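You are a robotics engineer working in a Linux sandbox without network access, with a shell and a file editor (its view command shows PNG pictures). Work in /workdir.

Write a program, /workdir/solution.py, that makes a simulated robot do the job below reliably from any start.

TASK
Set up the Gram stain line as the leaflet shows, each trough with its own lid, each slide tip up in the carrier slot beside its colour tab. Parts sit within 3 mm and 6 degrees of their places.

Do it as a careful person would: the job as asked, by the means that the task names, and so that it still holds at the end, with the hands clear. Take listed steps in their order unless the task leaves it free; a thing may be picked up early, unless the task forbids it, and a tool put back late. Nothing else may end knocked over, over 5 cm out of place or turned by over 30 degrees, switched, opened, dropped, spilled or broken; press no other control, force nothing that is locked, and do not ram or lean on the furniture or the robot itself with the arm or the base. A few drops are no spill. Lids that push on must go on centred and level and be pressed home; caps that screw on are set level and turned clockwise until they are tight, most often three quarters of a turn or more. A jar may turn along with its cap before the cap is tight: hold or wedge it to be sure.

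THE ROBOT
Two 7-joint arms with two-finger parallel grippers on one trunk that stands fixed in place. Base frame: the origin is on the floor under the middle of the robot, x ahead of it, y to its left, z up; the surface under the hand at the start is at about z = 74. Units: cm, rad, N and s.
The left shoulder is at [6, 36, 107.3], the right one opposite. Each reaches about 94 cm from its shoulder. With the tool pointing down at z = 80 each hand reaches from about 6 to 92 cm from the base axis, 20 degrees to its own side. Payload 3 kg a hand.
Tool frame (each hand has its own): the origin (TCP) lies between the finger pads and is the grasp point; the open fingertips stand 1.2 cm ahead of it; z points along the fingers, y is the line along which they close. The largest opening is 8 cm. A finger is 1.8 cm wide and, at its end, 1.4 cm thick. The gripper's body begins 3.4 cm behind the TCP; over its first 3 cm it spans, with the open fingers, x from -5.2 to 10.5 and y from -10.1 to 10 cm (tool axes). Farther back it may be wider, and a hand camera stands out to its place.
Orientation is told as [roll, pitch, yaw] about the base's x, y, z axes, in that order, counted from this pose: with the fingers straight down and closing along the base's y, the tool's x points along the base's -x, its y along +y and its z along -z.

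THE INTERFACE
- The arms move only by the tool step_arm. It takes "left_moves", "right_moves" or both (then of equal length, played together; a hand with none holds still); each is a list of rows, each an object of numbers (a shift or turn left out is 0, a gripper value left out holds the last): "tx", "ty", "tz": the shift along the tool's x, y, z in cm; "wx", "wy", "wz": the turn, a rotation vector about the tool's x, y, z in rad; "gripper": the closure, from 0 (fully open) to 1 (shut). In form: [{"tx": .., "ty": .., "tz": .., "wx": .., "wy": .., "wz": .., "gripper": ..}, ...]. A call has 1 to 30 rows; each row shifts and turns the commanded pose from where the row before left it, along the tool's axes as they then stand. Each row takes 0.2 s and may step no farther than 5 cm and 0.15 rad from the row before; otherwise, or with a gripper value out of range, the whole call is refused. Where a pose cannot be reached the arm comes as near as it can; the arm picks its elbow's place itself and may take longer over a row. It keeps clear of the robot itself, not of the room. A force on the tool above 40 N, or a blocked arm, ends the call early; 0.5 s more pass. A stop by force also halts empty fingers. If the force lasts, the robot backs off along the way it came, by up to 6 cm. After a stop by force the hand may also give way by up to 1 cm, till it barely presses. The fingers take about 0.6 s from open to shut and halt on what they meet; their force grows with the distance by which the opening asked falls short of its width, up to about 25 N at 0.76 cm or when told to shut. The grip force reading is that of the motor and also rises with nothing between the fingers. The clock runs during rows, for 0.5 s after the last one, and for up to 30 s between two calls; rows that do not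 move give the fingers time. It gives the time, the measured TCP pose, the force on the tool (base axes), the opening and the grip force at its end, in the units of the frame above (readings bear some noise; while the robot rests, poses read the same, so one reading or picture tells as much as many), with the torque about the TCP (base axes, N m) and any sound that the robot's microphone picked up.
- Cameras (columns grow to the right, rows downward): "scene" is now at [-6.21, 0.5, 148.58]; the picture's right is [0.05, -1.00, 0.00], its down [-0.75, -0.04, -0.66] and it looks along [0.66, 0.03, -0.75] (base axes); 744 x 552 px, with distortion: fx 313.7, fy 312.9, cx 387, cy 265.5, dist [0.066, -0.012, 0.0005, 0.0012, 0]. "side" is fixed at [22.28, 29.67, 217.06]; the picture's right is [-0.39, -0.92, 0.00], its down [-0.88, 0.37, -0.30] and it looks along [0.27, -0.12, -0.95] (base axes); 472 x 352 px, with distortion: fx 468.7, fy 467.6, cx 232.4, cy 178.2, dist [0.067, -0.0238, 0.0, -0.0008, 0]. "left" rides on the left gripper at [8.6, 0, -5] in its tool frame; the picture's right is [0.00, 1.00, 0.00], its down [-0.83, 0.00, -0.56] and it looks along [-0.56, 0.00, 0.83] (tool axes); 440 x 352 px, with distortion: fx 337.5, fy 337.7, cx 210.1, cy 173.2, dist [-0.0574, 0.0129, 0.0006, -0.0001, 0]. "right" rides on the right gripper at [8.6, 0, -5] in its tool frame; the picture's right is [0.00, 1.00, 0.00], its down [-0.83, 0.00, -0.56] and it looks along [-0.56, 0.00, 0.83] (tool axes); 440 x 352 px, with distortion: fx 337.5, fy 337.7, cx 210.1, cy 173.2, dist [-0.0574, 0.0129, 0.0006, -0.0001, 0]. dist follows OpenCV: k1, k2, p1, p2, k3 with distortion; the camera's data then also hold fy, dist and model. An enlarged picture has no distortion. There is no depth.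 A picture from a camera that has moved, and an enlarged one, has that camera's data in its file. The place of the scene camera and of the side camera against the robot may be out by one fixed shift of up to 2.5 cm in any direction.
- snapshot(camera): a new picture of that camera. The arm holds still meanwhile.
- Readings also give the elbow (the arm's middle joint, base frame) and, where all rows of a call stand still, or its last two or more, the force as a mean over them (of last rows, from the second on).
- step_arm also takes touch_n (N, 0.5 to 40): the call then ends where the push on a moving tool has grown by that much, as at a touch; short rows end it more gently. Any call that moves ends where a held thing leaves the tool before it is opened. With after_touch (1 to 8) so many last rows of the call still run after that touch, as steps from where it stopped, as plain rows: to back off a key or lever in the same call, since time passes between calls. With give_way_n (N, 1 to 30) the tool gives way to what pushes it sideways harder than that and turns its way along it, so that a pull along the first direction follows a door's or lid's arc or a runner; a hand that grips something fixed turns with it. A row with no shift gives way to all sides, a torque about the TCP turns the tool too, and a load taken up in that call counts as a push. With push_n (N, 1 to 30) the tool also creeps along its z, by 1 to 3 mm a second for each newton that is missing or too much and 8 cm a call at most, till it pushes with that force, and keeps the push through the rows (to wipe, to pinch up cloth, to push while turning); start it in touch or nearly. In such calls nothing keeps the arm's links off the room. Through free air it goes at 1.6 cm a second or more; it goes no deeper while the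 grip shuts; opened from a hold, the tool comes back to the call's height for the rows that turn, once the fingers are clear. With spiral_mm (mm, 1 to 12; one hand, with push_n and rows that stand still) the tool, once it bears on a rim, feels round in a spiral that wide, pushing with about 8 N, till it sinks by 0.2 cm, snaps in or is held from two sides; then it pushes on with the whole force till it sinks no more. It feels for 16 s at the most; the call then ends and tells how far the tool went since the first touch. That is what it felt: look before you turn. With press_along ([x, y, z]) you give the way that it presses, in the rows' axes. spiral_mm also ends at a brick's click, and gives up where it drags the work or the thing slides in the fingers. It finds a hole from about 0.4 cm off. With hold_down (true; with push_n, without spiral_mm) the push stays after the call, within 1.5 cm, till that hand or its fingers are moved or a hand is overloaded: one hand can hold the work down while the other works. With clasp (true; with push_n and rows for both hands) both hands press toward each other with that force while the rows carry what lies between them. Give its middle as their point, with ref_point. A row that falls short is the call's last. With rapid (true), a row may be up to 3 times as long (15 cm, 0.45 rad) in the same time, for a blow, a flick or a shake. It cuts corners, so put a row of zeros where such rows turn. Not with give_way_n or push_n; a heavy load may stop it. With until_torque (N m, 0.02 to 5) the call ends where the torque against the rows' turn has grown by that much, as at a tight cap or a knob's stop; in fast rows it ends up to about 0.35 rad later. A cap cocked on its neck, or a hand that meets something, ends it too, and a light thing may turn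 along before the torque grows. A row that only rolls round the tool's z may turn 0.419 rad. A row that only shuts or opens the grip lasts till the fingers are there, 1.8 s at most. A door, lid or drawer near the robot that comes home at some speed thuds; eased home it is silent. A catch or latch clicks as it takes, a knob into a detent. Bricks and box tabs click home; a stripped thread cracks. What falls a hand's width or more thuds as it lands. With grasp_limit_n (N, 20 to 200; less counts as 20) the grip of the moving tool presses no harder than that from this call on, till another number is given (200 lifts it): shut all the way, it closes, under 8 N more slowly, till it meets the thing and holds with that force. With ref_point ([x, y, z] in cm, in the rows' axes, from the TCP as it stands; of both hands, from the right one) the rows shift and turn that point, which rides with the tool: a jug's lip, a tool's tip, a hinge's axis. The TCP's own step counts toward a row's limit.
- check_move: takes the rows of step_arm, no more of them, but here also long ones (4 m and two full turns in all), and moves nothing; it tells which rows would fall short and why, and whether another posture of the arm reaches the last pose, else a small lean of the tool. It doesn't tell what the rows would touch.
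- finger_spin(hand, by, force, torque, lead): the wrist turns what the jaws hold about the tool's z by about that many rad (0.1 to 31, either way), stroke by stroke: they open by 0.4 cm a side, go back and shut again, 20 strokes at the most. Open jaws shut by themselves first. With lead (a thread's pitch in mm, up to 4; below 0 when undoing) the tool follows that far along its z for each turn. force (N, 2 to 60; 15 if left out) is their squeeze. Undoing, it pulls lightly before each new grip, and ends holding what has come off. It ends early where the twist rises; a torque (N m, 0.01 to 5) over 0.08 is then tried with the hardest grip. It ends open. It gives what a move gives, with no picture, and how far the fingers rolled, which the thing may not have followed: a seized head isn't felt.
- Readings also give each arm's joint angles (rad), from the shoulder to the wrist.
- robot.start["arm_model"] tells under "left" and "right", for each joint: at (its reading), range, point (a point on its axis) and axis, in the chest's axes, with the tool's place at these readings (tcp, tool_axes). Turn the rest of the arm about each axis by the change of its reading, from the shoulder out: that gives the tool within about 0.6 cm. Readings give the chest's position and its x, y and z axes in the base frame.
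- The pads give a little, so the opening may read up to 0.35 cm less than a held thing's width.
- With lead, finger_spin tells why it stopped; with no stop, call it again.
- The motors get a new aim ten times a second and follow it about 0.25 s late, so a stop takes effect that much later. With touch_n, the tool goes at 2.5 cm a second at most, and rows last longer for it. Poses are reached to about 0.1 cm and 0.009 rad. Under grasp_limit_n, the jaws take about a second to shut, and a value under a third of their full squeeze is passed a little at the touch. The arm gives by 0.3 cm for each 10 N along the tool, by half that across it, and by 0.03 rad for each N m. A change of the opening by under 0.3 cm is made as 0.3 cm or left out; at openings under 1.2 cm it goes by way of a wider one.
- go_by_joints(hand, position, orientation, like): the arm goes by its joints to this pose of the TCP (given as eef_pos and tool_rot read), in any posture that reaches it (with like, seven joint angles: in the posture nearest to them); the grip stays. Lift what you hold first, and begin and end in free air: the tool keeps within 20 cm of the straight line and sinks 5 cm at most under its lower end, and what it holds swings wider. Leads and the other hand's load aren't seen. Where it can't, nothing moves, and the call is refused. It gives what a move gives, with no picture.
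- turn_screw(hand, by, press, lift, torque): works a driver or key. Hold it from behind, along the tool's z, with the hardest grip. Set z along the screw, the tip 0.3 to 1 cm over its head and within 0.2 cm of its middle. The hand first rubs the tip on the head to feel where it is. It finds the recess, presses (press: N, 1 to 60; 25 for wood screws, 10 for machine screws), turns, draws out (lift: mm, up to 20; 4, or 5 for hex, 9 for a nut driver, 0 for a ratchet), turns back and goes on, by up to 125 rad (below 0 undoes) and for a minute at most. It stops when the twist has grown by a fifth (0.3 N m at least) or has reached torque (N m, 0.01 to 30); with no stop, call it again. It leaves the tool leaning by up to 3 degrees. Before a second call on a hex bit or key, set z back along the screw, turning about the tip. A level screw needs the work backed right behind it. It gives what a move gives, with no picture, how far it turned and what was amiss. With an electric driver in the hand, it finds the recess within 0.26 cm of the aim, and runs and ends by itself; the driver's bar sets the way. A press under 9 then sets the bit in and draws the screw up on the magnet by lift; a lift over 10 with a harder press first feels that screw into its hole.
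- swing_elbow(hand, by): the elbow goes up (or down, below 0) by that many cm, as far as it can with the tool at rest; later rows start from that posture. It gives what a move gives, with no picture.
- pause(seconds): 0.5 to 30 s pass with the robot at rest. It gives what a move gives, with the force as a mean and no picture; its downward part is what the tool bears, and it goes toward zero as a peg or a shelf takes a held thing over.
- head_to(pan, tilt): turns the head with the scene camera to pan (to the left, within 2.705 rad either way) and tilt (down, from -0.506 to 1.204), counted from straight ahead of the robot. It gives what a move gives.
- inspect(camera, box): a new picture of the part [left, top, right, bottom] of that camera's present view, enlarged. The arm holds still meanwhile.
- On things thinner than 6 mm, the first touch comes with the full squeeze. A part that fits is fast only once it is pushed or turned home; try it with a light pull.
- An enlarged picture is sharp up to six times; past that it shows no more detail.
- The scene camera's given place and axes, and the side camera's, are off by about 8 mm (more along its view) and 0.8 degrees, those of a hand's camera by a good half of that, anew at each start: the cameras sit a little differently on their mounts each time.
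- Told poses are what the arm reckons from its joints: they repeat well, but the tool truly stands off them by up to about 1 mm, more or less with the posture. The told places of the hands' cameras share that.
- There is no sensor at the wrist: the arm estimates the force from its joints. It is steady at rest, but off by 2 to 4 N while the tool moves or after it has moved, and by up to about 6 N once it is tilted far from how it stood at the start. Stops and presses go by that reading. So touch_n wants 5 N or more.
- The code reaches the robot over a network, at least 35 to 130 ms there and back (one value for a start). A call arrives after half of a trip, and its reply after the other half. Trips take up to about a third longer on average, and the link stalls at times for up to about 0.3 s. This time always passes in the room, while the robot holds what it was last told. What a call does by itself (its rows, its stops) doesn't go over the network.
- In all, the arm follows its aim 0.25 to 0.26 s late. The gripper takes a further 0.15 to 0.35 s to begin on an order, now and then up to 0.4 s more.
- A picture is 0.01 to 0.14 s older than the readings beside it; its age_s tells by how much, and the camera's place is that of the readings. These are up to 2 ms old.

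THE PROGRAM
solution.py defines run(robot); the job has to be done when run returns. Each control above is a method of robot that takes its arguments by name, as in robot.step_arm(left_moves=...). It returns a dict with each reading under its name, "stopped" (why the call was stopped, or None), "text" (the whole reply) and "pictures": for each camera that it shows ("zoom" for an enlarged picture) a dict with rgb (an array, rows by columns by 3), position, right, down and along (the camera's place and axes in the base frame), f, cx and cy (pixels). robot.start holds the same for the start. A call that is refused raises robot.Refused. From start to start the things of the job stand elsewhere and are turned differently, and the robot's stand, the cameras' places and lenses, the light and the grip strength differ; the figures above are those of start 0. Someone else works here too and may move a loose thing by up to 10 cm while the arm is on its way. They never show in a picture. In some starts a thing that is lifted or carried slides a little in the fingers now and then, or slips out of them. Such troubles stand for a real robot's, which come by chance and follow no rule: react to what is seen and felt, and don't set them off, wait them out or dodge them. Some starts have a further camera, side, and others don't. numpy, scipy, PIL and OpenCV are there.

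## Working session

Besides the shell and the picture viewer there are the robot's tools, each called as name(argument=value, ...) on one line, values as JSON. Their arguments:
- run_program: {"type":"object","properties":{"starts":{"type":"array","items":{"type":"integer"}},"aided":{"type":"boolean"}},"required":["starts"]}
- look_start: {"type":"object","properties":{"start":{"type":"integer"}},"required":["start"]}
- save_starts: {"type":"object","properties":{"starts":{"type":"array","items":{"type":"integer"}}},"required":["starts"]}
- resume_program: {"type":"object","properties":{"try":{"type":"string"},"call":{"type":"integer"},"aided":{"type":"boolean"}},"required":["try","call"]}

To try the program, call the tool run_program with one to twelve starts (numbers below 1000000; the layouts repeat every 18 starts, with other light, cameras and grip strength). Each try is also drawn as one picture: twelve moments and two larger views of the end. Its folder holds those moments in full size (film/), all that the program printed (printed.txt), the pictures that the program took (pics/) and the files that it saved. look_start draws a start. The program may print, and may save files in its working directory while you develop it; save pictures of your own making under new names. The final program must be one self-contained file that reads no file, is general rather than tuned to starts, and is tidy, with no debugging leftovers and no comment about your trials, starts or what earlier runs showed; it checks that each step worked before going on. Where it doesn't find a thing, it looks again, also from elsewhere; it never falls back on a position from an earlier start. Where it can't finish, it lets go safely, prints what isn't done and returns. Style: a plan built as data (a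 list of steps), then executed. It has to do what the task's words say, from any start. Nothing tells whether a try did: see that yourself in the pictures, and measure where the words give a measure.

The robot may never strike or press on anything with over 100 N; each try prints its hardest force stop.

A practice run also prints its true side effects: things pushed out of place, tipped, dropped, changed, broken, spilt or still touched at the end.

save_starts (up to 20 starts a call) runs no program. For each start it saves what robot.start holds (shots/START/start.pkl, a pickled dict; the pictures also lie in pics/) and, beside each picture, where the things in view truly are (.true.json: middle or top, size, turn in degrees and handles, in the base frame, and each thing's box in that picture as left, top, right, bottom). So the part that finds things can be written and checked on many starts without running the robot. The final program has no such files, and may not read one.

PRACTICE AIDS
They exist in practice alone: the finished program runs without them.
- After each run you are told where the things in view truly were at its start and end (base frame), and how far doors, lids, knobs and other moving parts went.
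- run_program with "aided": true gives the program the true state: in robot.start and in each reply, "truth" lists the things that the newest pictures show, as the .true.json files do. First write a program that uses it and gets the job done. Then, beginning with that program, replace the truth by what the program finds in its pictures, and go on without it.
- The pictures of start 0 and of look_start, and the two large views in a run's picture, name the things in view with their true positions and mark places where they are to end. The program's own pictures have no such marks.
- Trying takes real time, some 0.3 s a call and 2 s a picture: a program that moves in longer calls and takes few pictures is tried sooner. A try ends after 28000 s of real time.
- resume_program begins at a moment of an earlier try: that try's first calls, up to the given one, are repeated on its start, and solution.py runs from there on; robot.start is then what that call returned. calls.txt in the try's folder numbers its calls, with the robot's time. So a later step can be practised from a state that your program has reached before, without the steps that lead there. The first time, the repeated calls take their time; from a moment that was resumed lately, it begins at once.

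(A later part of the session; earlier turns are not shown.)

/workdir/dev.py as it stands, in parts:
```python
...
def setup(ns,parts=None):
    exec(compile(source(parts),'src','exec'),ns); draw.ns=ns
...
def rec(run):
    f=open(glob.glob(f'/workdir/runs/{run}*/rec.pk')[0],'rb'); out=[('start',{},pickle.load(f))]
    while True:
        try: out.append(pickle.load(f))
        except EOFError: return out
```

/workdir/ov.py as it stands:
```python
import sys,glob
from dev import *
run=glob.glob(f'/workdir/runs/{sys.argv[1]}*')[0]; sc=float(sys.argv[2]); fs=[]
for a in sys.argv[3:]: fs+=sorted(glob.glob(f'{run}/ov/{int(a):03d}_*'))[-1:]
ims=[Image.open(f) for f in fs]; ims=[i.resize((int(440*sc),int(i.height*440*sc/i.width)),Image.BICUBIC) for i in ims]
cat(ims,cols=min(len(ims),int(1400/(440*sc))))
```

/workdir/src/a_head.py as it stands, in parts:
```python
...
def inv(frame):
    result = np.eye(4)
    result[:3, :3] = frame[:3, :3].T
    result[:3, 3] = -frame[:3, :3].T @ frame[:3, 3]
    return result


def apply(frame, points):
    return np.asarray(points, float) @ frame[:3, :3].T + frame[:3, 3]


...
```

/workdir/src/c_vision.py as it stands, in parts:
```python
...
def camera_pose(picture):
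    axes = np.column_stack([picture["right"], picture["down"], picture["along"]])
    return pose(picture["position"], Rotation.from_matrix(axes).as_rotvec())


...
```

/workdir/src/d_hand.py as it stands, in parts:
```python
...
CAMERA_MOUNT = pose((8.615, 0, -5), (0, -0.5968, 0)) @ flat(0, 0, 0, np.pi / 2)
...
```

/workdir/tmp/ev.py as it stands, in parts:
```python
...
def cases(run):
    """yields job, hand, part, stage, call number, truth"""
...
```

View /workdir/tmp/m0.png

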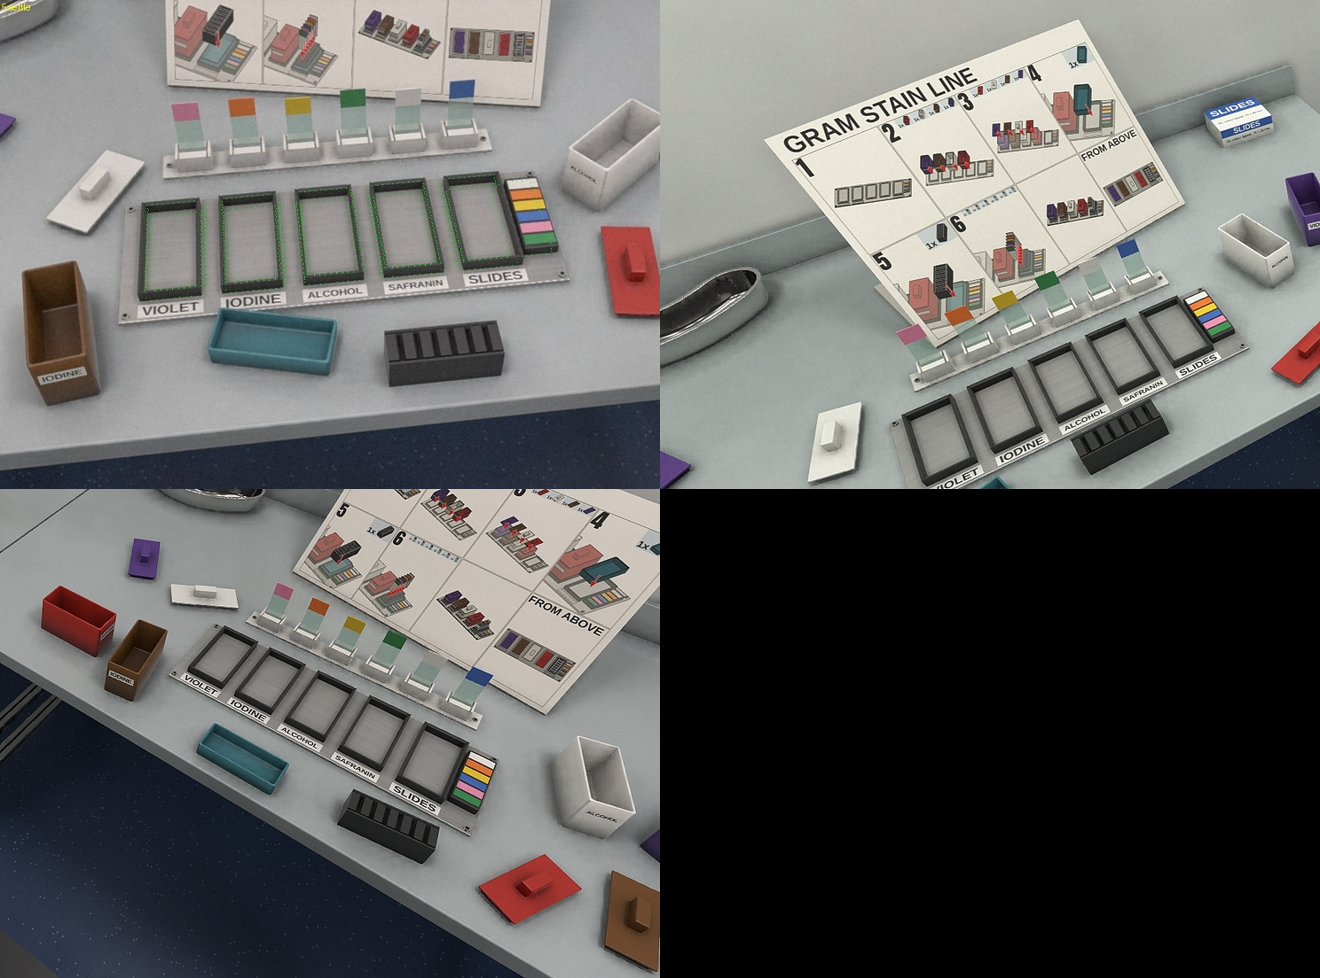

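```bash
cd /workdir && grep -n -A28 -m1 "choose teal" runs/010_start14/log.txt | cut -c1-210; for s in 3 6 7 8 9 10 11 13 4 5; do grep "choose teal" runs/010_start$s/log.txt | cut -c1-150 | sed "s/^/$s /" ; done
```

```text
211:310.7 choose teal drip pan ('left', 0.3, '[55.11 -5.15 77.06|0.000 -0.000 -1.567]', '[46.58 17.80 76.56|0.000 0.000 0.121]') (2.0s)
212-313.9   #175 l 12  [46.5, 17.78, 84.57] [0.0, -0.002, 0.122] F [0.3, -0.2, -0.6] o 1.48   
213-313.9     track teal [0.08 -0.02 -0.05|0.000 0.000 0.035] 0.90
214-318.3   #177 l 18 {'touch_n': 7.0} [46.39, 17.87, 76.5] [0.0, -0.002, 0.1] F [0.8, -1.0, 0.9] o 1.48   
215-319.5   #178 l 1 {'grasp_limit_n': 200} [46.39, 17.87, 76.5] [0.0, -0.002, 0.1] F [0.9, -0.9, 0.8] o 0.21   
216-319.5     track teal [-0.02 -0.03 0.00|0.000 0.000 0.007] 1.00
217-319.5 pick left teal drip pan (True, '[46.00 23.07 74.01|0.000 0.000 1.673]', 'TRUE [45.9, 23.1, 75.1] yaw -174.0 tilt 0 z [74.0, 76.2]') (0.3s)
218-325.1   #180 l 24  [55.17, -5.08, 90.43] [-0.005, 0.002, -1.569] F [1.5, -0.4, -1.6] o 0.21   
219-325.1     track teal [0.02 0.01 0.01|0.001 0.000 -0.000] 1.00
220-325.1 check_hold left ('[60.47 -5.14 87.93|0.003 0.003 0.005]', 'TRUE [60.4, -5.1, 89.0] yaw 90.0 tilt 1 z [87.8, 90.1]') (0.1s)
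221-330.9   #182 l 25 {'touch_n': 7.0} [55.0, -5.07, 78.76] [-0.005, 0.002, -1.578] F [0.0, 0.9, -1.1] o 0.21   
222-330.9     track teal [0.00 0.00 0.00|-0.000 -0.000 0.000] 0.25
223-330.9     track teal [0.00 0.00 0.01|-0.000 -0.004 0.000] 0.25
224-336.5   #184 l 23  [46.28, 17.91, 90.58] [0.002, -0.002, 0.098] F [1.2, -1.0, -1.3] o 0.21   
225-336.5     track teal [0.03 0.00 0.03|0.000 0.000 0.000] 0.95
226-336.5 check_hold left ('[45.92 23.09 88.11|-0.001 -0.001 1.672]', 'TRUE [45.8, 23.2, 89.2] yaw -174.0 tilt 0 z [88.0, 90.3]') (0.1s)
227-342.9   #186 l 28 {'touch_n': 7.0} [46.37, 17.79, 77.26] [-0.005, -0.002, 0.103] F [1.0, -0.1, -0.9] o 0.21   
228-344.8   #187 l 5 {'touch_n': 7.0} [46.38, 17.86, 76.5] [-0.005, -0.002, 0.103] F [1.6, -0.2, 0.0] o 0.21 the force on the tool changed by  
229-346.0   #188 l 1  [46.38, 17.86, 76.5] [-0.005, -0.002, 0.103] F [1.6, -0.3, -0.5] o 1.41   
230-348.0   #189 l 7  [46.33, 17.83, 84.49] [-0.005, -0.002, 0.103] F [0.6, -0.3, -1.3] o 1.41   
231-348.0 release left teal drip pan ('[45.93 23.05 73.96|0.000 0.003 1.677]', 'TRUE [45.9, 23.1, 75.1] yaw -174.0 tilt 0 z [74.0, 76.2]') (0.0s)
232-348.0 recover left teal drip pan  (0.1s)
233-351.0   #190 l 12  [32.05, 49.97, 103.98] [0.002, -0.002, 0.0] F [0.7, 0.1, -0.3] o 7.99   
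234-351.0 find_again teal drip pan [45.96 22.95 74.01|0.000 0.000 1.684] (0.2s)
235-351.0 choose teal drip pan ('left', 0.3, '[55.11 -5.15 77.06|0.000 -0.000 -1.567]', '[46.55 17.74 76.56|0.000 0.000 0.113]') (2.3s)
236-356.8   #193 l 12  [46.6, 17.63, 84.52] [0.0, 0.0, 0.115] F [0.6, -2.8, -1.4] o 1.48   
237-356.8     track teal [0.05 -0.03 -0.06|0.000 0.000 0.018] 0.94
238-361.0   #195 l 17 {'touch_n': 7.0} [46.38, 17.84, 76.45] [0.0, 0.0, 0.098] F [1.3, 1.0, -0.9] o 1.48   
239-362.0   #196 l 1 {'grasp_limit_n': 200} [46.39, 17.83, 76.46] [0.0, 0.0, 0.098] F [1.4, 1.1, -0.8] o 0.21   
3 371.6 choose teal drip pan ('left', 0.3, '[50.00 -19.99 76.99|0.000 0.100 -1.566]', '[39.38 1.59 76.49|0.000 0.100 -0.020]') (2.1s)
3 412.2 choose teal drip pan ('left', 0.3, '[50.00 -19.99 76.99|0.000 0.100 -1.566]', '[39.49 12.12 76.49|0.000 0.100 3.132]') (2.5s)
3 457.8 choose teal drip pan ('left', 0.3, '[50.00 -19.99 76.99|0.000 0.100 -1.566]', '[39.40 1.56 76.49|0.000 0.100 -0.011]') (1.9s)
3 500.1 choose teal drip pan ('left', 0.3, '[50.00 -19.99 77.06|-0.000 0.200 -1.566]', '[39.53 1.43 76.56|-0.000 0.200 -0.009]') (2.2s)
6 255.7 choose teal drip pan ('left', 0.3, '[65.07 -5.06 77.14|0.000 0.100 -1.571]', '[54.41 9.43 76.64|0.000 0.100 0.011]') (1.3s)
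6 293.7 choose teal drip pan ('left', 0.3, '[65.07 -5.06 77.14|0.000 0.100 -1.571]', '[54.51 9.43 76.64|0.000 0.100 0.013]') (1.7s)
6 333.2 choose teal drip pan ('right', 0.3, '[65.07 -5.06 77.21|0.000 -0.200 1.571]', '[54.39 19.94 76.71|0.000 -0.200 0.014]') (1.7s)
6 354.1 choose teal drip pan ('right', 0.3, '[65.07 -5.06 77.21|0.000 -0.200 1.571]', '[54.66 14.65 76.71|0.000 -0.200 -0.006]') (1.6s)
7 307.3 choose teal drip pan ('left', 0.3, '[45.10 -10.12 77.15|0.000 0.100 -1.567]', '[36.79 1.10 76.65|0.000 0.100 -0.055]') (2.1s)
7 345.8 choose teal drip pan ('left', 0.3, '[45.10 -10.12 77.22|0.000 0.200 -1.567]', '[36.82 0.98 76.72|0.000 0.200 -0.048]') (3.0s)
8 279.9 choose teal drip pan ('left', 0.3, '[35.30 -15.22 76.99|0.000 0.100 -1.558]', '[21.80 -4.77 76.49|0.000 0.100 -0.884]') (1.4s)
8 317.5 choose teal drip pan ('left', 0.3, '[35.30 -15.22 77.06|0.000 0.200 -1.558]', '[21.73 -4.74 76.56|0.000 0.200 -0.868]') (2.1s)
8 334.7 choose teal drip pan ('left', 0.3, '[35.30 -15.22 77.06|0.000 0.200 -1.558]', '[21.72 -4.74 76.56|0.000 0.200 -0.870]') (2.1s)
8 385.1 choose teal drip pan ('left', 0.3, '[35.30 -15.22 77.06|0.000 0.200 -1.558]', '[21.82 -4.70 76.56|-0.000 0.200 -0.861]') (3.8s)
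8 403.8 choose teal drip pan ('left', 0.3, '[35.30 -15.22 77.06|0.000 0.200 -1.558]', '[21.82 -4.70 76.56|0.000 0.200 -0.861]') (3.3s)
9 323.7 choose teal drip pan ('left', 0.3, '[55.06 -5.08 77.12|0.000 0.100 -1.567]', '[41.54 25.05 76.62|0.000 0.100 -2.098]') (1.8s)
9 361.6 choose teal drip pan ('left', 0.3, '[55.06 -5.08 77.12|0.000 0.100 -1.567]', '[41.62 25.02 76.62|0.000 0.100 -2.090]') (1.9s)
9 401.5 choose teal drip pan ('right', 0.3, '[55.06 -5.08 77.19|0.000 -0.200 1.575]', '[41.52 24.88 76.69|0.000 -0.200 1.050]') (2.6s)
9 425.2 choose teal drip pan ('right', 0.3, '[55.06 -5.08 77.12|0.000 -0.100 1.575]', '[39.79 25.93 76.62|0.000 -0.100 1.040]') (2.3s)
10 398.4 choose teal drip pan ('left', 0.3, '[55.10 -20.02 77.01|0.000 0.100 -1.567]', '[46.01 -0.95 76.51|0.000 0.100 -0.300]') (2.0s)
10 435.0 choose teal drip pan ('left', 0.3, '[55.10 -20.02 76.93|0.000 -0.000 -1.567]', '[46.13 -1.03 76.43|-0.000 0.000 -0.304]') (2.2s)
11 407.9 choose teal drip pan ('left', 0.3, '[54.95 -15.10 77.18|0.000 0.100 -1.569]', '[44.41 10.80 76.68|0.000 0.100 -0.306]') (1.9s)
11 443.2 choose teal drip pan ('left', 0.3, '[54.95 -15.10 77.25|-0.000 0.200 -1.569]', '[44.47 10.76 76.75|0.000 0.200 -0.320]') (2.2s)
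11 455.8 choose teal drip pan ('left', 0.3, '[54.95 -15.10 77.25|-0.000 0.200 -1.569]', '[44.46 10.76 76.75|0.000 0.200 -0.320]') (1.6s)
13 301.5 choose teal drip pan ('right', 0.3, '[59.97 -20.07 77.28|0.000 -0.200 1.578]', '[45.21 11.08 76.78|0.000 -0.200 1.443]') (1.6s)
4 312.4 choose teal drip pan ('right', 0.3, '[55.12 -20.13 77.23|-0.000 -0.200 1.575]', '[41.12 1.81 76.73|0.000 -0.200 1.807]') (1.8s)
5 233.8 choose teal drip pan ('right', 0.3, '[59.98 -20.18 77.01|0.000 -0.000 1.571]', '[49.51 15.31 76.51|0.000 -0.000 0.271]') (1.1s)
```

```bash
cd /workdir && python ov.py 010_start14 1 176 181 183 185; cp tmp/m0.png tmp/m1.png; grep -n -B1 -A3 "track teal.* 0\.[0-4][0-9]$" runs/010_start8/log.txt | cut -c1-170 | head -30
```

```text
227-297.4   #175 l 16 {'touch_n': 7.0} [35.2, -15.07, 78.57] [0.002, 0.108, -1.575] F [0.2, -0.8, 2.7] o 0.23   
228:297.4     track teal [0.02 -0.01 0.03|0.000 -0.000 -0.000] 0.26
229:297.4     track teal [0.10 -0.01 0.07|0.000 0.001 -0.000] 0.26
230-301.3   #177 l 14  [21.67, -4.54, 85.77] [-0.002, 0.099, -0.878] F [1.1, -0.9, 1.2] o 0.23   
231-301.3     track teal [0.01 -0.00 0.03|0.001 -0.002 -0.000] 0.97
232-301.3 check_hold left ('[25.77 -1.29 83.30|-0.004 0.002 0.707]', 'TRUE [25.6, -1.2, 84.5] yaw -50.0 tilt 0 z [83.4, 85.7]') (0.1s)
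--
244-326.2   #188 swing [9.2, 21.09, 136.2] [-1.595, -0.239, 2.786, 2.423, 0.227, 0.698, 0.129]
245:326.2     track teal [-0.01 -0.12 0.00|0.000 -0.000 -0.015] 0.35
246-327.6   #190 l 1  [22.75, -5.91, 84.35] [-0.002, 0.199, -0.873] F [1.3, -0.4, 2.2] o 2.71   
247-329.5   #191 l 7  [23.73, -7.15, 92.2] [0.0, 0.199, -0.873] F [0.0, -0.7, 2.1] o 2.71   
248-329.5 release left teal drip pan ('[25.74 -1.34 73.85|0.000 0.000 0.703]', 'TRUE [25.6, -1.1, 75.1] yaw -50.0 tilt 0 z [74.0, 76.2]') (0.0s)
--
269-365.9   #207 l 2 {'push_n': 10, 'spiral_mm': 5, 'press_along': [-0.20943782636787722, 0.0019556426279249417, 0.9778200102003488]} [35.38, -15.25, 77.26] [0.047, 0.199
270:365.9     track teal [0.00 0.01 0.01|-0.000 -0.000 0.000] 0.10
271:365.9     track teal [0.00 0.01 0.04|-0.000 -0.002 0.000] 0.07
272-369.8   #209 l 14  [21.56, -4.38, 85.79] [-0.007, 0.217, -0.86] F [0.4, -0.7, 1.6] o 0.23   
273-369.8     track teal [0.20 0.01 0.18|-0.001 0.009 0.001] 1.00
274-369.8 check_hold left ('[25.56 -0.96 83.12|0.017 0.003 0.726]', 'TRUE [25.4, -0.9, 84.4] yaw -49.0 tilt 1 z [83.2, 85.6]') (0.3s)
--
287-395.1   #221 swing [5.3, 19.48, 135.51] [-1.176, -0.316, 2.381, 2.41, 0.421, 0.742, 0.009]
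288:395.1     track teal [0.19 0.01 -0.03|0.000 0.000 -0.002] 0.48
289-396.6   #223 l 1  [22.8, -5.85, 84.34] [0.005, 0.202, -0.855] F [-0.2, 0.2, 1.4] o 2.74   
290-398.6   #224 l 7  [23.81, -7.04, 92.23] [0.005, 0.201, -0.855] F [0.5, -0.8, 2.0] o 2.74   
291-398.6 release left teal drip pan ('[25.81 -1.28 73.85|0.000 0.000 0.709]', 'TRUE [25.6, -1.0, 75.1] yaw -49.0 tilt 0 z [74.0, 76.2]') (0.0s)
--
316-430.6   #242 l 4  [35.1, -14.45, 78.47] [0.007, 0.22, -1.572] F [-0.5, -1.9, 1.3] o 0.23   
317:430.6     track teal [0.03 0.01 0.06|0.000 -0.001 0.000] 0.26
318:430.6     track teal [0.21 0.01 0.37|0.000 -0.006 0.000] 0.21
319-432.4   #244 swing [19.59, 14.5, 127.68] [0.974, 0.641, 0.099, 1.915, -0.244, 0.796, -0.325]
```

View /workdir/tmp/m1.png

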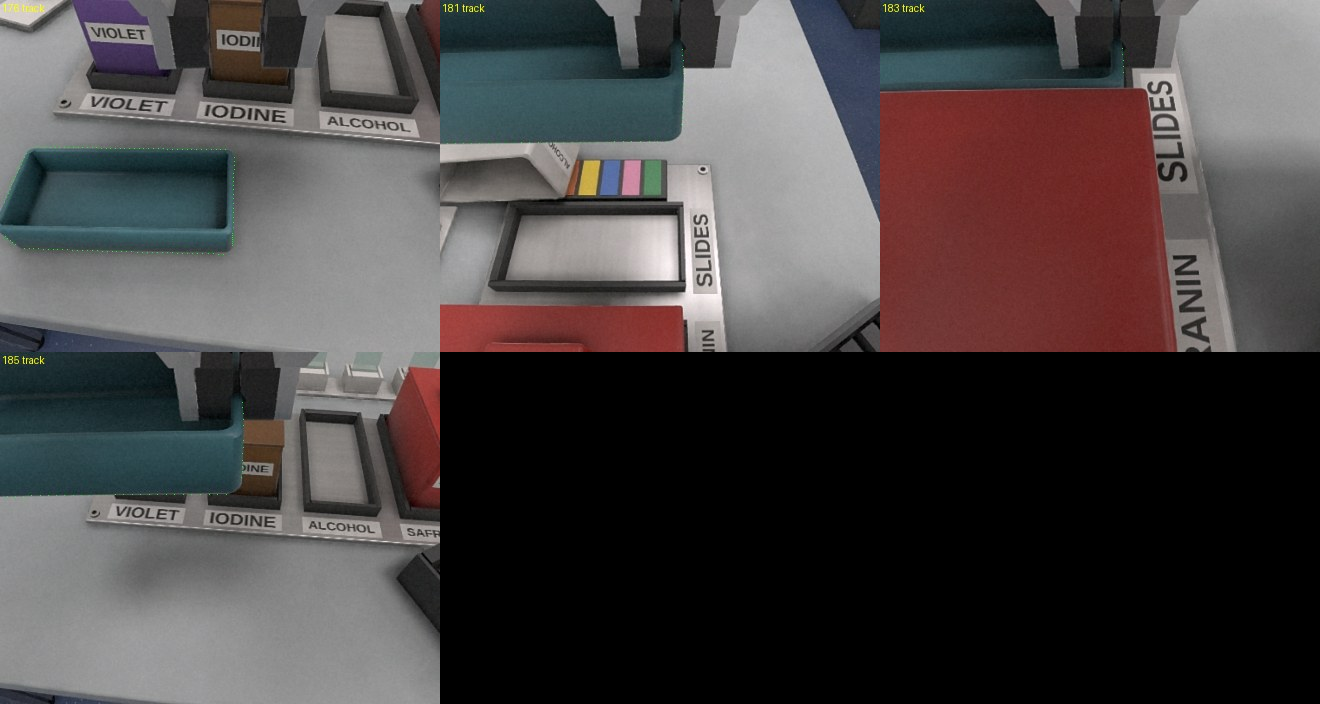

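```bash
cd /workdir && for s in 9 10 11 14 6; do echo "== $s"; n=$(grep -n "grasp_limit_n.* o 0\.0\|grasp_limit_n.* o -0" runs/010_start$s/log.txt | head -1 | cut -d: -f1); [ -z "$n" ] && n=$(grep -n "grasp_limit" runs/010_start$s/log.txt | awk -F'o ' '{print $0}' | head -0); grep -n "grasp_limit" runs/010_start$s/log.txt | awk '{print $1,$2,$NF}' | tr '\n' ' '; echo; done; grep -n -B8 -A3 "recover left red trough" runs/010_start9/log.txt | cut -c1-190 | head -16
```

```text
== 9
45: 90.7 4.77 68:123.3 #72 4.77 90:152.2 #87 4.77 113:184.4 #103 0.0 124:202.9 #112 4.77 145:229.6 #126 1.32 166:252.8 #140 1.32 187:275.7 #154 1.32 210:304.3 #170 1.34 233:333.9 #186 0.21 257:373.9 #204 0.21 281:415.5 #222 0.21 295:439.3 #233 0.21 319:471.0 #249 3.55 342:503.9 #265 2.56 363:525.6 #279 2.56 384:549.9 #293 2.56 406:580.0 #308 2.56 428:608.6 #323 2.56 449:633.4 #337 2.56 
== 10
44: 85.5 4.76 66:115.9 #70 4.76 119:173.7 #115 0.0 130:192.3 #124 4.79 153:222.5 #140 4.76 174:249.3 #154 1.33 204:309.2 #176 1.33 218:329.5 #187 1.33 239:351.9 #201 1.33 262:380.1 #217 1.33 284:407.7 #232 0.21 308:446.6 #250 0.21 330:480.9 #265 3.57 351:506.4 #279 2.55 372:528.4 #293 2.55 393:552.5 #307 2.55 414:575.6 #321 2.55 437:605.7 #337 2.55 459:636.8 #352 2.55 
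== 11
43: 85.6 0.0 54:101.7 #63 4.77 76:131.2 #78 4.77 98:157.9 #93 4.77 121:187.5 #109 4.76 142:212.2 #123 1.33 165:237.5 #139 1.33 188:267.8 #155 3.53 209:290.8 #169 1.31 265:389.4 #209 1.33 287:417.0 #224 0.21 320:466.6 #249 0.2 342:501.7 #264 3.51 364:527.6 #279 2.56 387:556.2 #295 2.56 408:579.2 #309 2.56 430:608.1 #324 2.56 452:635.7 #339 2.56 478:666.8 #356 2.56 
== 14
44: 88.2 4.76 67:120.0 #71 4.77 89:148.1 #86 4.77 104:171.9 #100 0.0 115:187.6 #109 4.76 136:216.1 #123 1.33 150:233.8 #134 1.33 172:262.1 #149 1.33 193:288.6 #163 1.33 215:319.5 #178 0.21 239:362.0 #196 0.21 263:406.1 #214 0.21 287:449.1 #232 0.21 311:492.8 #250 0.21 
== 6
44: 84.5 4.76 66:112.7 #71 4.79 89:144.3 #87 4.76 112:177.1 #103 1.33 135:208.6 #119 1.33 158:237.0 #135 1.33 180:265.3 #150 0.21 204:305.1 #168 0.21 228:346.1 #186 0.0 240:367.7 #196 0.21 262:397.7 #211 3.53 285:433.4 #227 2.55 306:460.2 #241 2.55 327:485.1 #255 2.55 350:517.6 #271 2.55 376:548.9 #288 2.55 397:573.8 #302 2.55 
109-174.6 choose red trough ('left', 4.8, '[60.28 2.54 79.78|0.000 0.000 0.004]', '[46.97 46.03 79.28|0.000 -0.000 1.056]') (0.7s)
110-177.9   #100 l 12  [46.99, 46.02, 87.26] [0.007, -0.004, 1.051] F [-0.5, 0.8, 2.0] o 5.96   
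111-177.9     track red [0.22 0.02 -0.08|-0.000 -0.000 0.002] 0.90
112-182.6   #102 l 18 {'touch_n': 7.0} [46.97, 46.06, 79.26] [-0.005, -0.002, 1.065] F [-1.0, 0.3, 1.8] o 5.96   
113-184.4   #103 l 1 {'grasp_limit_n': 200} [46.98, 46.06, 79.26] [-0.005, -0.002, 1.065] F [-1.0, 0.3, 1.7] o 0.0   
114-185.8   #104 l 1  [46.98, 46.06, 79.26] [-0.005, -0.002, 1.065] F [-0.9, 0.2, 1.4] o 1.2   
115-187.8   #105 l 7  [46.95, 46.11, 87.27] [-0.005, -0.002, 1.065] F [-0.8, 0.9, -0.6] o 1.2   
116-187.8 release left red trough ('[47.06 46.08 73.90|-0.000 -0.000 1.057]', 'TRUE [45.3, 39.1, 77.0] yaw -29.0 tilt 0 z [74.0, 80.0]') (0.0s)
117:187.8 recover left red trough  (0.0s)
118-190.9   #106 l 12  [31.86, 50.0, 104.05] [-0.004, -0.005, 0.005] F [-0.1, 0.1, -0.3] o 8.0   
119-190.9 find_again red trough [45.29 39.03 73.98|0.000 0.000 1.059] (0.2s)
120-190.9 choose red trough ('left', 4.8, '[60.28 2.54 79.78|0.000 0.000 0.004]', '[45.29 39.03 79.28|0.000 -0.000 -2.083]') (0.6s)
```

```bash
cd /workdir && grep -n -B9 -A1 -m1 "recover left purple lid" runs/010_start10/log.txt | cut -c1-230;  grep -n -B12 -A12 -m1 "recover left white lid" runs/010_start11/log.txt | cut -c1-230
```

```text
188-279.0   #163 l 5  [60.83, 9.47, 83.99] [0.005, 0.005, 0.007] F [0.4, -1.1, 0.7] o 1.33   
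189-284.4   #164 l 23  [67.49, 33.76, 84.81] [0.004, 0.056, -2.004] F [1.3, -1.3, -1.5] o 1.33   
190-284.4     track purple [-1.01 -0.03 -0.13|-0.000 -0.020 0.001] 1.00
191-284.4 check_hold left ('[67.63 33.73 81.88|-0.004 0.022 1.133]', 'TRUE [67.6, 33.8, 83.4] yaw 155.0 tilt 3 z [81.8, 84.9]') (0.3s)
192-288.8   #166 l 17 {'touch_n': 7.0} [67.79, 34.55, 77.62] [0.002, 0.078, -1.998] F [2.3, -2.1, -0.3] o 1.33   
193-290.4   #167 l 5 {'touch_n': 7.0} [67.84, 34.55, 76.79] [0.0, 0.078, -1.998] F [0.5, -0.3, 3.6] o 1.33   
194-291.6   #168 l 1  [67.81, 34.52, 76.54] [0.0, 0.078, -1.998] F [0.2, 1.1, -0.4] o 2.52   
195-293.6   #169 l 7  [67.58, 34.01, 84.51] [0.0, 0.078, -1.998] F [1.3, 0.3, -0.6] o 2.52   
196-293.6 release left purple lid ('[67.93 34.55 73.84|-0.001 0.001 1.140]', 'TRUE [67.9, 34.6, 75.3] yaw 155.0 tilt 0 z [74.0, 76.6]') (0.0s)
197:293.6 recover left purple lid  (0.4s)
198-298.2   #170 l 20  [31.9, 49.81, 104.07] [0.0, -0.003, 0.005] F [1.0, 0.5, 0.6] o 7.98   
244-363.1   #190 l 2 {'push_n': 10, 'spiral_mm': 5, 'press_along': [-0.08390125084514068, 0.00697526155287137, 0.9964496604610239]} [60.76, -0.33, 82.99] [-0.002, 0.087, -0.002] F [-2.4, 2.1, 9.3] o 1.33   
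245-363.1     track white [0.11 0.08 0.03|-0.002 -0.049 0.001] 0.80
246-363.1 check_hold left ('[59.56 -0.25 80.17|0.001 -0.059 -0.003]', 'TRUE [61.0, -0.3, 81.6] yaw -90.0 tilt 5 z [79.8, 83.3]') (0.3s)
247-365.0   #192 l 5  [60.6, -0.35, 83.72] [-0.002, 0.094, 0.007] F [0.5, -0.4, 0.3] o 1.33   
248-367.1   #193 l 7  [60.43, 0.18, 85.44] [-0.011, 0.117, -0.012] F [-0.5, -1.4, -0.3] o 1.33   
249-367.1     track white [-0.03 -0.01 -0.03|0.000 -0.008 0.000] 0.72
250-367.1 check_hold left ('[59.19 0.23 82.69|-0.009 -0.036 -0.013]', 'TRUE [60.6, 0.2, 84.0] yaw -91.0 tilt 3 z [82.4, 85.6]') (0.4s)
251-369.0   #195 l 5 {'touch_n': 7.0} [60.29, 0.19, 83.47] [0.0, 0.129, -0.005] F [1.0, -0.2, 0.3] o 1.33   
252-370.4   #196 l 5 {'touch_n': 7.0} [60.31, 0.19, 83.21] [0.003, 0.138, -0.005] F [0.5, 0.0, 1.3] o 1.33 the force on the tool changed by  
253-371.6   #197 l 1  [60.3, 0.19, 83.2] [0.003, 0.129, -0.005] F [0.2, 1.0, 0.5] o 2.53   
254-373.5   #198 l 7  [61.34, 0.21, 91.15] [0.003, 0.129, -0.005] F [-0.1, -0.7, -0.2] o 2.53   
255-373.5 release left white lid ('[59.08 0.28 80.45|0.006 -0.016 -0.006]', 'TRUE [60.2, 0.0, 81.1] yaw -90.0 tilt 0 z [79.8, 82.4]') (0.0s)
256:373.5 recover left white lid  (0.4s)
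257-377.5   #199 l 17  [31.82, 50.16, 103.62] [-0.003, -0.009, 0.0] F [0.1, -1.6, -0.2] o 7.96   
258-378.9   #200 swing [-10.4, 30.21, 134.91] [-0.389, -0.815, -0.113, 2.869, -0.086, 1.08, -0.428]
259-378.9 survey 
260-        white lid [59.08 0.28 80.45|0.006 -0.016 -0.006] True (1.4s)
261-378.9 choose red lid ('right', 1.4, '[60.18 -7.49 82.30|0.000 -0.000 0.002]', '[48.37 -24.08 76.50|-0.000 -0.000 -0.271]') (0.4s)
262-383.9   #206 r 12  [48.28, -24.06, 84.59] [-0.002, -0.006, -0.267] F [-0.8, 0.7, -0.6] o 2.58   
263-383.9     track red [-0.16 -0.02 -0.05|-0.000 -0.000 -0.003] 1.00
264-388.3   #208 r 18 {'touch_n': 7.0} [48.28, -24.08, 76.53] [0.007, -0.002, -0.276] F [0.0, 0.2, -1.2] o 2.58   
265-389.4   #209 r 1 {'grasp_limit_n': 200} [48.27, -24.05, 76.53] [0.005, 0.003, -0.276] F [-0.2, 0.2, -1.2] o 1.33   
266-389.4     track red [0.00 -0.05 -0.09|-0.000 0.000 -0.001] 1.00
267-389.4 pick right red lid (True, '[48.39 -24.06 73.95|-0.000 0.000 2.866]', 'TRUE [48.3, -24.0, 75.3] yaw -106.0 tilt 0 z [74.0, 76.6]') (0.3s)
268-392.9   #211 r 14  [60.11, -7.51, 86.69] [0.007, 0.002, 0.003] F [-0.5, 0.7, 0.2] o 1.33   
```

```bash
cd /workdir && sed -n 172,188p runs/010_start10/log.txt | cut -c1-200;  sed -n 184,243p runs/010_start11/log.txt | cut -c1-200 | grep -v "    fit" | head -64 | tail -44; python ov.py 010_start11 1 168 170 173 175 181 191
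```

```text
243.9     track purple [-0.04 0.01 -0.03|0.000 -0.000 0.006] 1.00
248.1   #153 l 17 {'touch_n': 7.0} [67.88, 34.63, 76.37] [0.003, 0.002, -2.005] F [-0.5, -1.3, 0.2] o 2.55   
249.3   #154 l 1 {'grasp_limit_n': 200} [67.87, 34.62, 76.37] [0.002, 0.002, -2.005] F [-0.5, -1.4, 0.5] o 1.33   
249.3     track purple [-0.03 -0.06 -0.05|0.000 0.000 -0.006] 1.00
249.3 pick left purple lid (True, '[67.97 34.67 73.83|0.000 0.000 1.137]', 'TRUE [67.9, 34.6, 75.3] yaw 155.0 tilt 0 z [74.0, 76.6]') (0.3s)
255.2   #156 l 25  [60.14, 10.39, 84.34] [0.003, 0.0, 0.0] F [-0.3, 0.1, 0.4] o 1.33   
255.2     track purple [0.96 -0.02 0.53|0.001 -0.014 -0.001] 0.77
255.2 check_hold left ('[59.30 10.42 81.28|-0.003 0.018 -3.140]', 'TRUE [60.1, 10.3, 82.7] yaw -90.0 tilt 0 z [81.4, 84.1]') (0.3s)
256.7   #158 l 3 {'touch_n': 7.0} [61.15, 10.36, 84.15] [-0.002, 0.022, 0.007] F [0.9, -1.7, -2.1] o 1.33   
256.7     track purple [0.12 0.00 -0.02|0.000 -0.007 -0.000] 0.67
256.7 check_hold left ('[60.15 10.40 81.12|0.003 0.003 -3.134]', 'TRUE [61.1, 10.3, 82.5] yaw -90.0 tilt 1 z [81.2, 83.9]') (0.4s)
256.7     fit [ 0.057 -0.013  0.004  0.   ] [0.69 0.97 0.   0.  ]
259.9   #160 l 10 {'touch_n': 7.0} [61.29, 10.34, 83.39] [-0.002, 0.021, 0.007] F [0.7, -1.7, -1.6] o 1.33 the force on the tool changed by  
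277.0   #161 l 2 {'push_n': 10, 'spiral_mm': 5, 'press_along': [-0.020998456534033698, 0.0019995576831674223, 0.9997775085449062]} [61.15, 9.79, 83.06] [0.014, 0.005, 0.007] F [3.9, 7.7, 7.6] o 1.33  
277.0     track purple [-0.01 0.10 -0.07|-0.003 -0.035 0.004] 0.87
277.0 check_hold left ('[60.30 9.97 80.04|-0.016 0.054 -3.138]', 'TRUE [61.2, 9.8, 81.6] yaw -90.0 tilt 5 z [79.8, 83.5]') (0.3s)
279.0   #163 l 5  [60.83, 9.47, 83.99] [0.005, 0.005, 0.007] F [0.4, -1.1, 0.7] o 1.33   
271.8 check_hold left ('[60.27 0.06 83.44|0.001 -0.001 -3.137]', 'TRUE [60.3, 0.2, 84.7] yaw -90.0 tilt 0 z [83.4, 86.0]') (0.3s)
273.9   #159 l 6 {'touch_n': 7.0} [60.25, 0.28, 83.56] [-0.002, 0.002, -1.566] F [-0.4, -1.3, -0.2] o 3.53   
273.9     track white [0.00 -0.02 0.01|-0.003 0.003 0.002] 0.83
273.9 check_hold left ('[60.16 0.16 81.24|0.001 -0.002 -3.137]', 'TRUE [60.2, 0.3, 82.5] yaw -90.0 tilt 0 z [81.2, 83.8]') (0.3s)
277.4   #161 l 10 {'touch_n': 7.0} [60.34, 0.12, 82.18] [0.0, 0.003, -1.566] F [0.1, -1.2, 1.0] o 3.53 the force on the tool changed by  
278.5   #162 l 1  [60.34, 0.12, 82.18] [0.0, 0.003, -1.566] F [0.3, -1.0, 0.4] o 4.73   
280.5   #163 l 7  [60.31, 0.11, 90.18] [0.0, 0.003, -1.566] F [0.2, -0.6, -0.6] o 4.73   
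280.5 release left white lid ('[60.33 0.03 79.79|-0.001 0.001 -3.137]', 'TRUE [60.3, 0.1, 81.1] yaw -90.0 tilt 0 z [79.8, 82.4]') (0.0s)
280.5     track white [-0.07 0.27 0.33|0.002 0.001 0.002] 1.00
280.5 inspect_seat white lid (np.False_, '[60.09 0.33 80.16|0.002 0.001 0.003]') (0.5s)
280.5 choose white lid ('left', 1.4, '[60.16 0.11 82.30|0.000 -0.000 0.002]', '[60.09 0.33 82.61|0.002 0.001 0.003]') (0.4s)
285.3   #166 l 16  [60.13, 0.34, 90.54] [0.007, 0.0, 0.002] F [0.9, -1.0, 1.0] o 2.63   
285.3     track white [-0.08 0.02 -0.05|-0.004 0.012 0.001] 0.52
289.7   #168 l 17 {'touch_n': 7.0} [60.14, 0.37, 82.61] [0.0, 0.011, 0.0] F [0.9, -0.9, 0.0] o 2.63   
290.8   #169 l 1 {'grasp_limit_n': 200} [60.14, 0.36, 82.61] [0.0, 0.011, 0.0] F [0.9, -1.1, 0.3] o 1.31   
290.8     track white [-0.92 -0.10 -0.18|-0.001 -0.038 -0.012] 0.71
290.8 pick left white lid (True, '[59.09 0.25 79.94|-0.003 -0.026 -0.008]', 'TRUE [60.3, 0.3, 81.2] yaw -90.0 tilt 1 z [79.8, 82.5]') (0.7s)
293.1   #171 l 7  [61.29, 0.24, 85.09] [-0.002, 0.035, 0.01] F [1.0, -1.5, 0.3] o 1.31   
293.1     track white [-0.03 0.03 0.11|-0.001 0.019 -0.003] 0.67
293.1 check_hold left ('[60.16 0.10 82.51|-0.003 -0.001 0.002]', 'TRUE [61.4, 0.2, 83.7] yaw -89.0 tilt 2 z [82.2, 85.2]') (0.3s)
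294.8   #173 l 4 {'touch_n': 7.0} [61.25, 0.36, 83.79] [-0.002, 0.035, 0.01] F [-0.5, -1.1, 0.1] o 1.31   
294.8     track white [-0.01 0.02 0.09|-0.001 0.014 -0.002] 0.73
294.8 check_hold left ('[60.16 0.19 81.18|-0.003 -0.001 0.002]', 'TRUE [61.4, 0.3, 82.4] yaw -89.0 tilt 2 z [80.9, 83.9]') (0.3s)
297.8   #175 l 10 {'touch_n': 7.0} [61.35, 0.07, 83.29] [0.009, 0.033, 0.013] F [1.3, -0.5, -0.6] o 1.31 the force on the tool changed by  
315.0   #176 l 2 {'push_n': 10, 'spiral_mm': 5, 'press_along': [-0.032994010826119705, -0.008994978511346792, 0.9994150717350556]} [60.87, -0.34, 83.23] [0.007, 0.031, -0.016] F [0.3, 0.9, 7.0] o 1.31
315.0     track white [-0.01 0.07 0.11|-0.001 -0.011 -0.003] 0.80
315.0 check_hold left ('[59.76 -0.35 80.52|0.006 -0.013 -0.022]', 'TRUE [61.0, -0.3, 81.8] yaw -91.0 tilt 1 z [80.4, 83.2]') (0.3s)
316.6   #178 l 4  [60.75, -0.34, 83.6] [0.009, 0.039, -0.012] F [-0.8, -0.9, -1.3] o 1.31   
316.6     track white [-0.05 0.01 0.01|-0.000 0.003 -0.003] 0.77
316.6 check_hold left ('[59.64 -0.33 80.88|0.008 -0.007 -0.018]', 'TRUE [60.9, -0.3, 82.2] yaw -91.0 tilt 1 z [80.8, 83.5]') (0.3s)
318.8   #180 l 4  [61.29, 0.06, 83.94] [0.0, 0.047, 0.005] F [0.2, -1.0, -1.2] o 1.31   
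318.8     track white [0.00 0.01 0.01|-0.000 0.003 -0.002] 0.76
318.8 check_hold left ('[60.16 0.02 81.24|-0.000 0.002 -0.001]', 'TRUE [61.4, 0.1, 82.5] yaw -90.0 tilt 0 z [81.2, 83.8]') (0.4s)
321.8   #182 l 10 {'touch_n': 7.0} [61.34, 0.12, 83.19] [-0.002, 0.037, 0.016] F [0.2, -1.4, 0.4] o 1.31 the force on the tool changed by  
338.9   #183 l 2 {'push_n': 10, 'spiral_mm': 5, 'press_along': [-0.036991558411180674, 0.0019986298237524352, 0.9993135794559882]} [60.76, -0.11, 82.91] [0.001, 0.031, -0.005] F [-1.2, 2.5, 7.6] o 1.3
338.9     track white [0.06 0.02 0.04|-0.000 -0.042 -0.002] 0.74
338.9 check_hold left ('[59.74 -0.11 80.10|0.002 -0.056 -0.009]', 'TRUE [61.0, -0.1, 81.5] yaw -90.0 tilt 4 z [79.8, 83.2]') (0.3s)
340.8   #185 l 5  [60.7, -0.31, 83.99] [-0.003, 0.044, -0.012] F [0.7, 0.1, -1.4] o 1.31   
340.8     track white [0.07 0.01 -0.02|0.000 -0.008 -0.003] 0.80
340.8 check_hold left ('[59.61 -0.33 81.22|-0.004 -0.053 -0.012]', 'TRUE [60.9, -0.3, 82.6] yaw -91.0 tilt 3 z [81.0, 84.2]') (0.4s)
342.9   #187 l 4  [61.16, 0.1, 83.96] [0.007, 0.099, 0.005] F [0.0, -0.6, 0.6] o 1.31   
342.9     track white [0.05 0.01 -0.01|0.000 -0.004 -0.002] 0.83
342.9 check_hold left ('[59.90 0.11 81.25|0.007 0.004 0.004]', 'TRUE [61.3, 0.1, 82.5] yaw -90.0 tilt 1 z [81.2, 83.9]') (0.3s)
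346.0   #189 l 10 {'touch_n': 7.0} [61.18, 0.02, 83.12] [-0.007, 0.084, 0.005] F [-0.7, -0.6, 2.9] o 1.31 the force on the tool changed by  
```

View /workdir/tmp/m0.png

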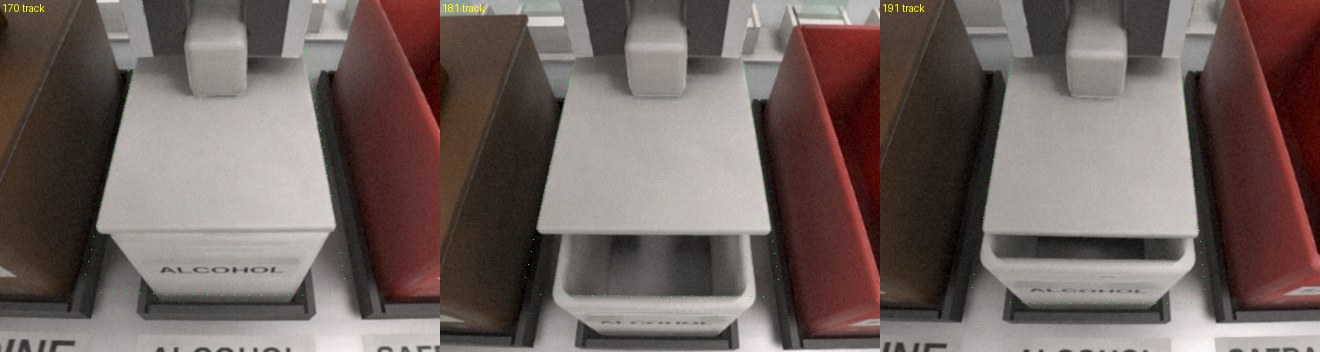

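```bash
cd /workdir && cat > tmp/a2.py <<'E'
from dev import *
setup(globals())
import re
for run in ['009_start1','009_start2']+['010_start%d'%s for s in (3,4,5,6,7,8,9,10,11,13,14)]:
    R=rec(run); ref=None; out=[]
    for k,(name,kw,rep) in enumerate(R):
        if name=='step_arm':
            h='left' if 'left_moves' in kw else 'right'
            if 'grasp_limit_n' in kw: ref='new'
            elif any('gripper' in r for r in kw[h+'_moves']) or 'spiral_mm' in kw or (rep['stopped'] and 'force' in rep['stopped']): ref=None
            if rep['stopped'] and 'left the tool' in rep['stopped']:
                out.append('OUT#%d %s at %s'%(k,ref[0][:12] if ref else '',rep[h+'_eef_pos'])); 
                nm=ref[0]; ref=None
                for kk in range(k,min(k+12,len(R))):
                    t=[t for t in R[kk][2].get('truth',[]) if t['name']==nm]
                    if t and kk>k+2: out.append('->%s yaw %s tilt %s z %s from %s'%(t[0]['centre'],t[0]['yaw'],t[0].get('tilt'),t[0].get('foot_top_z'),p0)); break
        if name=='snapshot' and kw['camera']!='scene' and ref is not None:
            tool=camera_pose(rep['pictures'][kw['camera']])@inv(CAMERA_MOUNT)
            T=rep.get('truth',[])
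            if ref=='new':
                t=min(T,key=lambda t:np.linalg.norm(np.array(t['centre'])-tool[:3,3]) if 'centre' in t else 99); ref=(t['name'],apply(inv(tool),t['centre'])); p0=t['centre']
            else:
                t=[t for t in T if t['name']==ref[0]]
                if t:
                    c=apply(inv(tool),t[0]['centre']); d=c-ref[1]
                    if np.linalg.norm(d)>0.27: out.append('#%d %s %s t%s'%(k,ref[0][:14],np.round(d,1),t[0].get('tilt'))); ref=(ref[0],c)
    print(run,' | '.join(out))
print(R[0][2]['arm_model']['left']['range'])
E
./py tmp/a2.py
```

```text
009_start1 #181 brown trough l [0.  0.  0.7] t1 | #197 white trough l [ 0.  -0.1  0.3] t0 | #267 drip pan [0.3 0.  0.3] t2 | OUT#281 slide carrie at [52.54, -20.34, 87.74] | ->[53.6, -23.3, 75.7] yaw 22.0 tilt 0 z [74.0, 77.4] from [51.2, -15.9, 75.7]
009_start2 OUT#145 red stain tr at [55.69, 17.92, 87.83] | ->[55.1, 29.5, 76.4] yaw 118.0 tilt 90 z [74.0, 78.8] from [48.6, 39.8, 77.0] | #178 brown trough l [ 0.  -0.   0.4] t0 | #269 yellow-tipped  [0.1 0.  0.3] t0
010_start3 OUT#147 white trough at [61.59, 19.15, 86.02] | ->[62.1, 19.1, 75.3] yaw -96.0 tilt 0 z [74.0, 76.6] from [61.6, 18.9, 75.3] | #340 blue-tipped sl [-0.   0.1  0.4] t1 | #358 pink-tipped sl [0.  0.1 0.3] t0
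010_start4 #125 purple trough  [0.1 0.1 0.5] t0 | #173 red trough lid [0.  0.  0.8] t1
010_start5 
010_start6 
010_start7 OUT#161 red trough l at [38.39, -25.87, 84.91] | ->[38.5, -26.0, 75.3] yaw 152.0 tilt 0 z [74.0, 76.6] from [38.3, -25.9, 75.3] | OUT#251 slide carrie at [45.29, -10.15, 81.54] | ->[41.6, -11.1, 77.4] yaw 71.0 tilt 19 z [74.0, 80.7] from [36.3, -12.7, 75.7]
010_start8 
010_start9 #211 drip pan [-0.  -0.   0.5] t1 | OUT#224 drip pan at [41.19, 25.22, 85.37] | ->[44.3, 23.3, 75.1] yaw -121.0 tilt 0 z [74.0, 76.2] from [45.6, 22.5, 75.1] | #236 drip pan [-0.  -0.   0.5] t2
010_start10 OUT#72 brown stain  at [53.0, 17.64, 87.19] | ->[52.2, 28.0, 76.4] yaw -123.0 tilt 90 z [74.0, 78.8] from [50.5, 22.9, 77.0] | #157 purple trough  [ 0.2 -0.1  0.6] t0 | OUT#178 purple troug at [66.29, 29.66, 84.42] | ->[67.4, 33.1, 75.3] yaw 166.0 tilt 0 z [74.0, 76.6] from [68.0, 34.6, 75.3] | #296 orange-tipped  [-0.1 -0.1  0.3] t1
010_start11 
010_start13 
010_start14 OUT#88 white stain  at [65.59, -12.66, 86.44] | ->[67.6, -11.3, 77.5] yaw -5.0 tilt 90 z [74.0, 81.0] from [66.6, -17.2, 77.0] | OUT#125 purple troug at [72.68, 51.49, 85.22] | ->[72.6, 51.5, 75.3] yaw 75.0 tilt 0 z [74.0, 76.6] from [72.6, 51.6, 75.3] | #221 drip pan [-0.  -0.1  0.5] t1
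[[-2.86234, 2.86234], [-1.72788, 1.72788], [-2.86234, 2.86234], [0.10472, 3.03687], [-2.86234, 2.86234], [-0.57596, 3.12414], [-3.64774, 2.07694]]
```

```bash
cd /workdir && cp -r src tmp/src_v2 && cat > tmp/mkcases.py <<'E'
"""extracts the hand-camera pictures of aided runs with the known things into tmp/cases_RUN.pkl"""
from tmp.ev import *
import tmp.ev as ev
for run in sys.argv[1:]:
    out=[]
    try:
        g=cases(run)
        for j,hand,part,stage,k,t in g:
            rep=j.robot.R[k][2]
            out.append(dict(k=k,hand=hand.name,key=(part.step.kind,part.step.colour),stage=stage,t=t,opening=hand.opening,pic=rep['pictures'][hand.name],truth=rep.get('truth',[])))
    except Exception as e: print(run,'ERR',repr(e))
    pickle.dump(out,open(f'tmp/cases_{run}.pkl','wb')); print(run,len(out))
E
time (./py tmp/mkcases.py 009_start1 009_start2 010_start3 010_start4 010_start5 010_start6 010_start7 & ./py tmp/mkcases.py 010_start8 010_start9 010_start10 010_start11 010_start13 010_start14; wait)
```

```text
009_start1 111
009_start2 88
010_start3 104
010_start4 85
010_start5 69
010_start6 82
010_start7 61
010_start8 61
010_start9 94
010_start10 92
010_start11 100
010_start13 83
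010_start14 60
real	2m18.648s
user	3m56.106s
sys	0m10.124s
```

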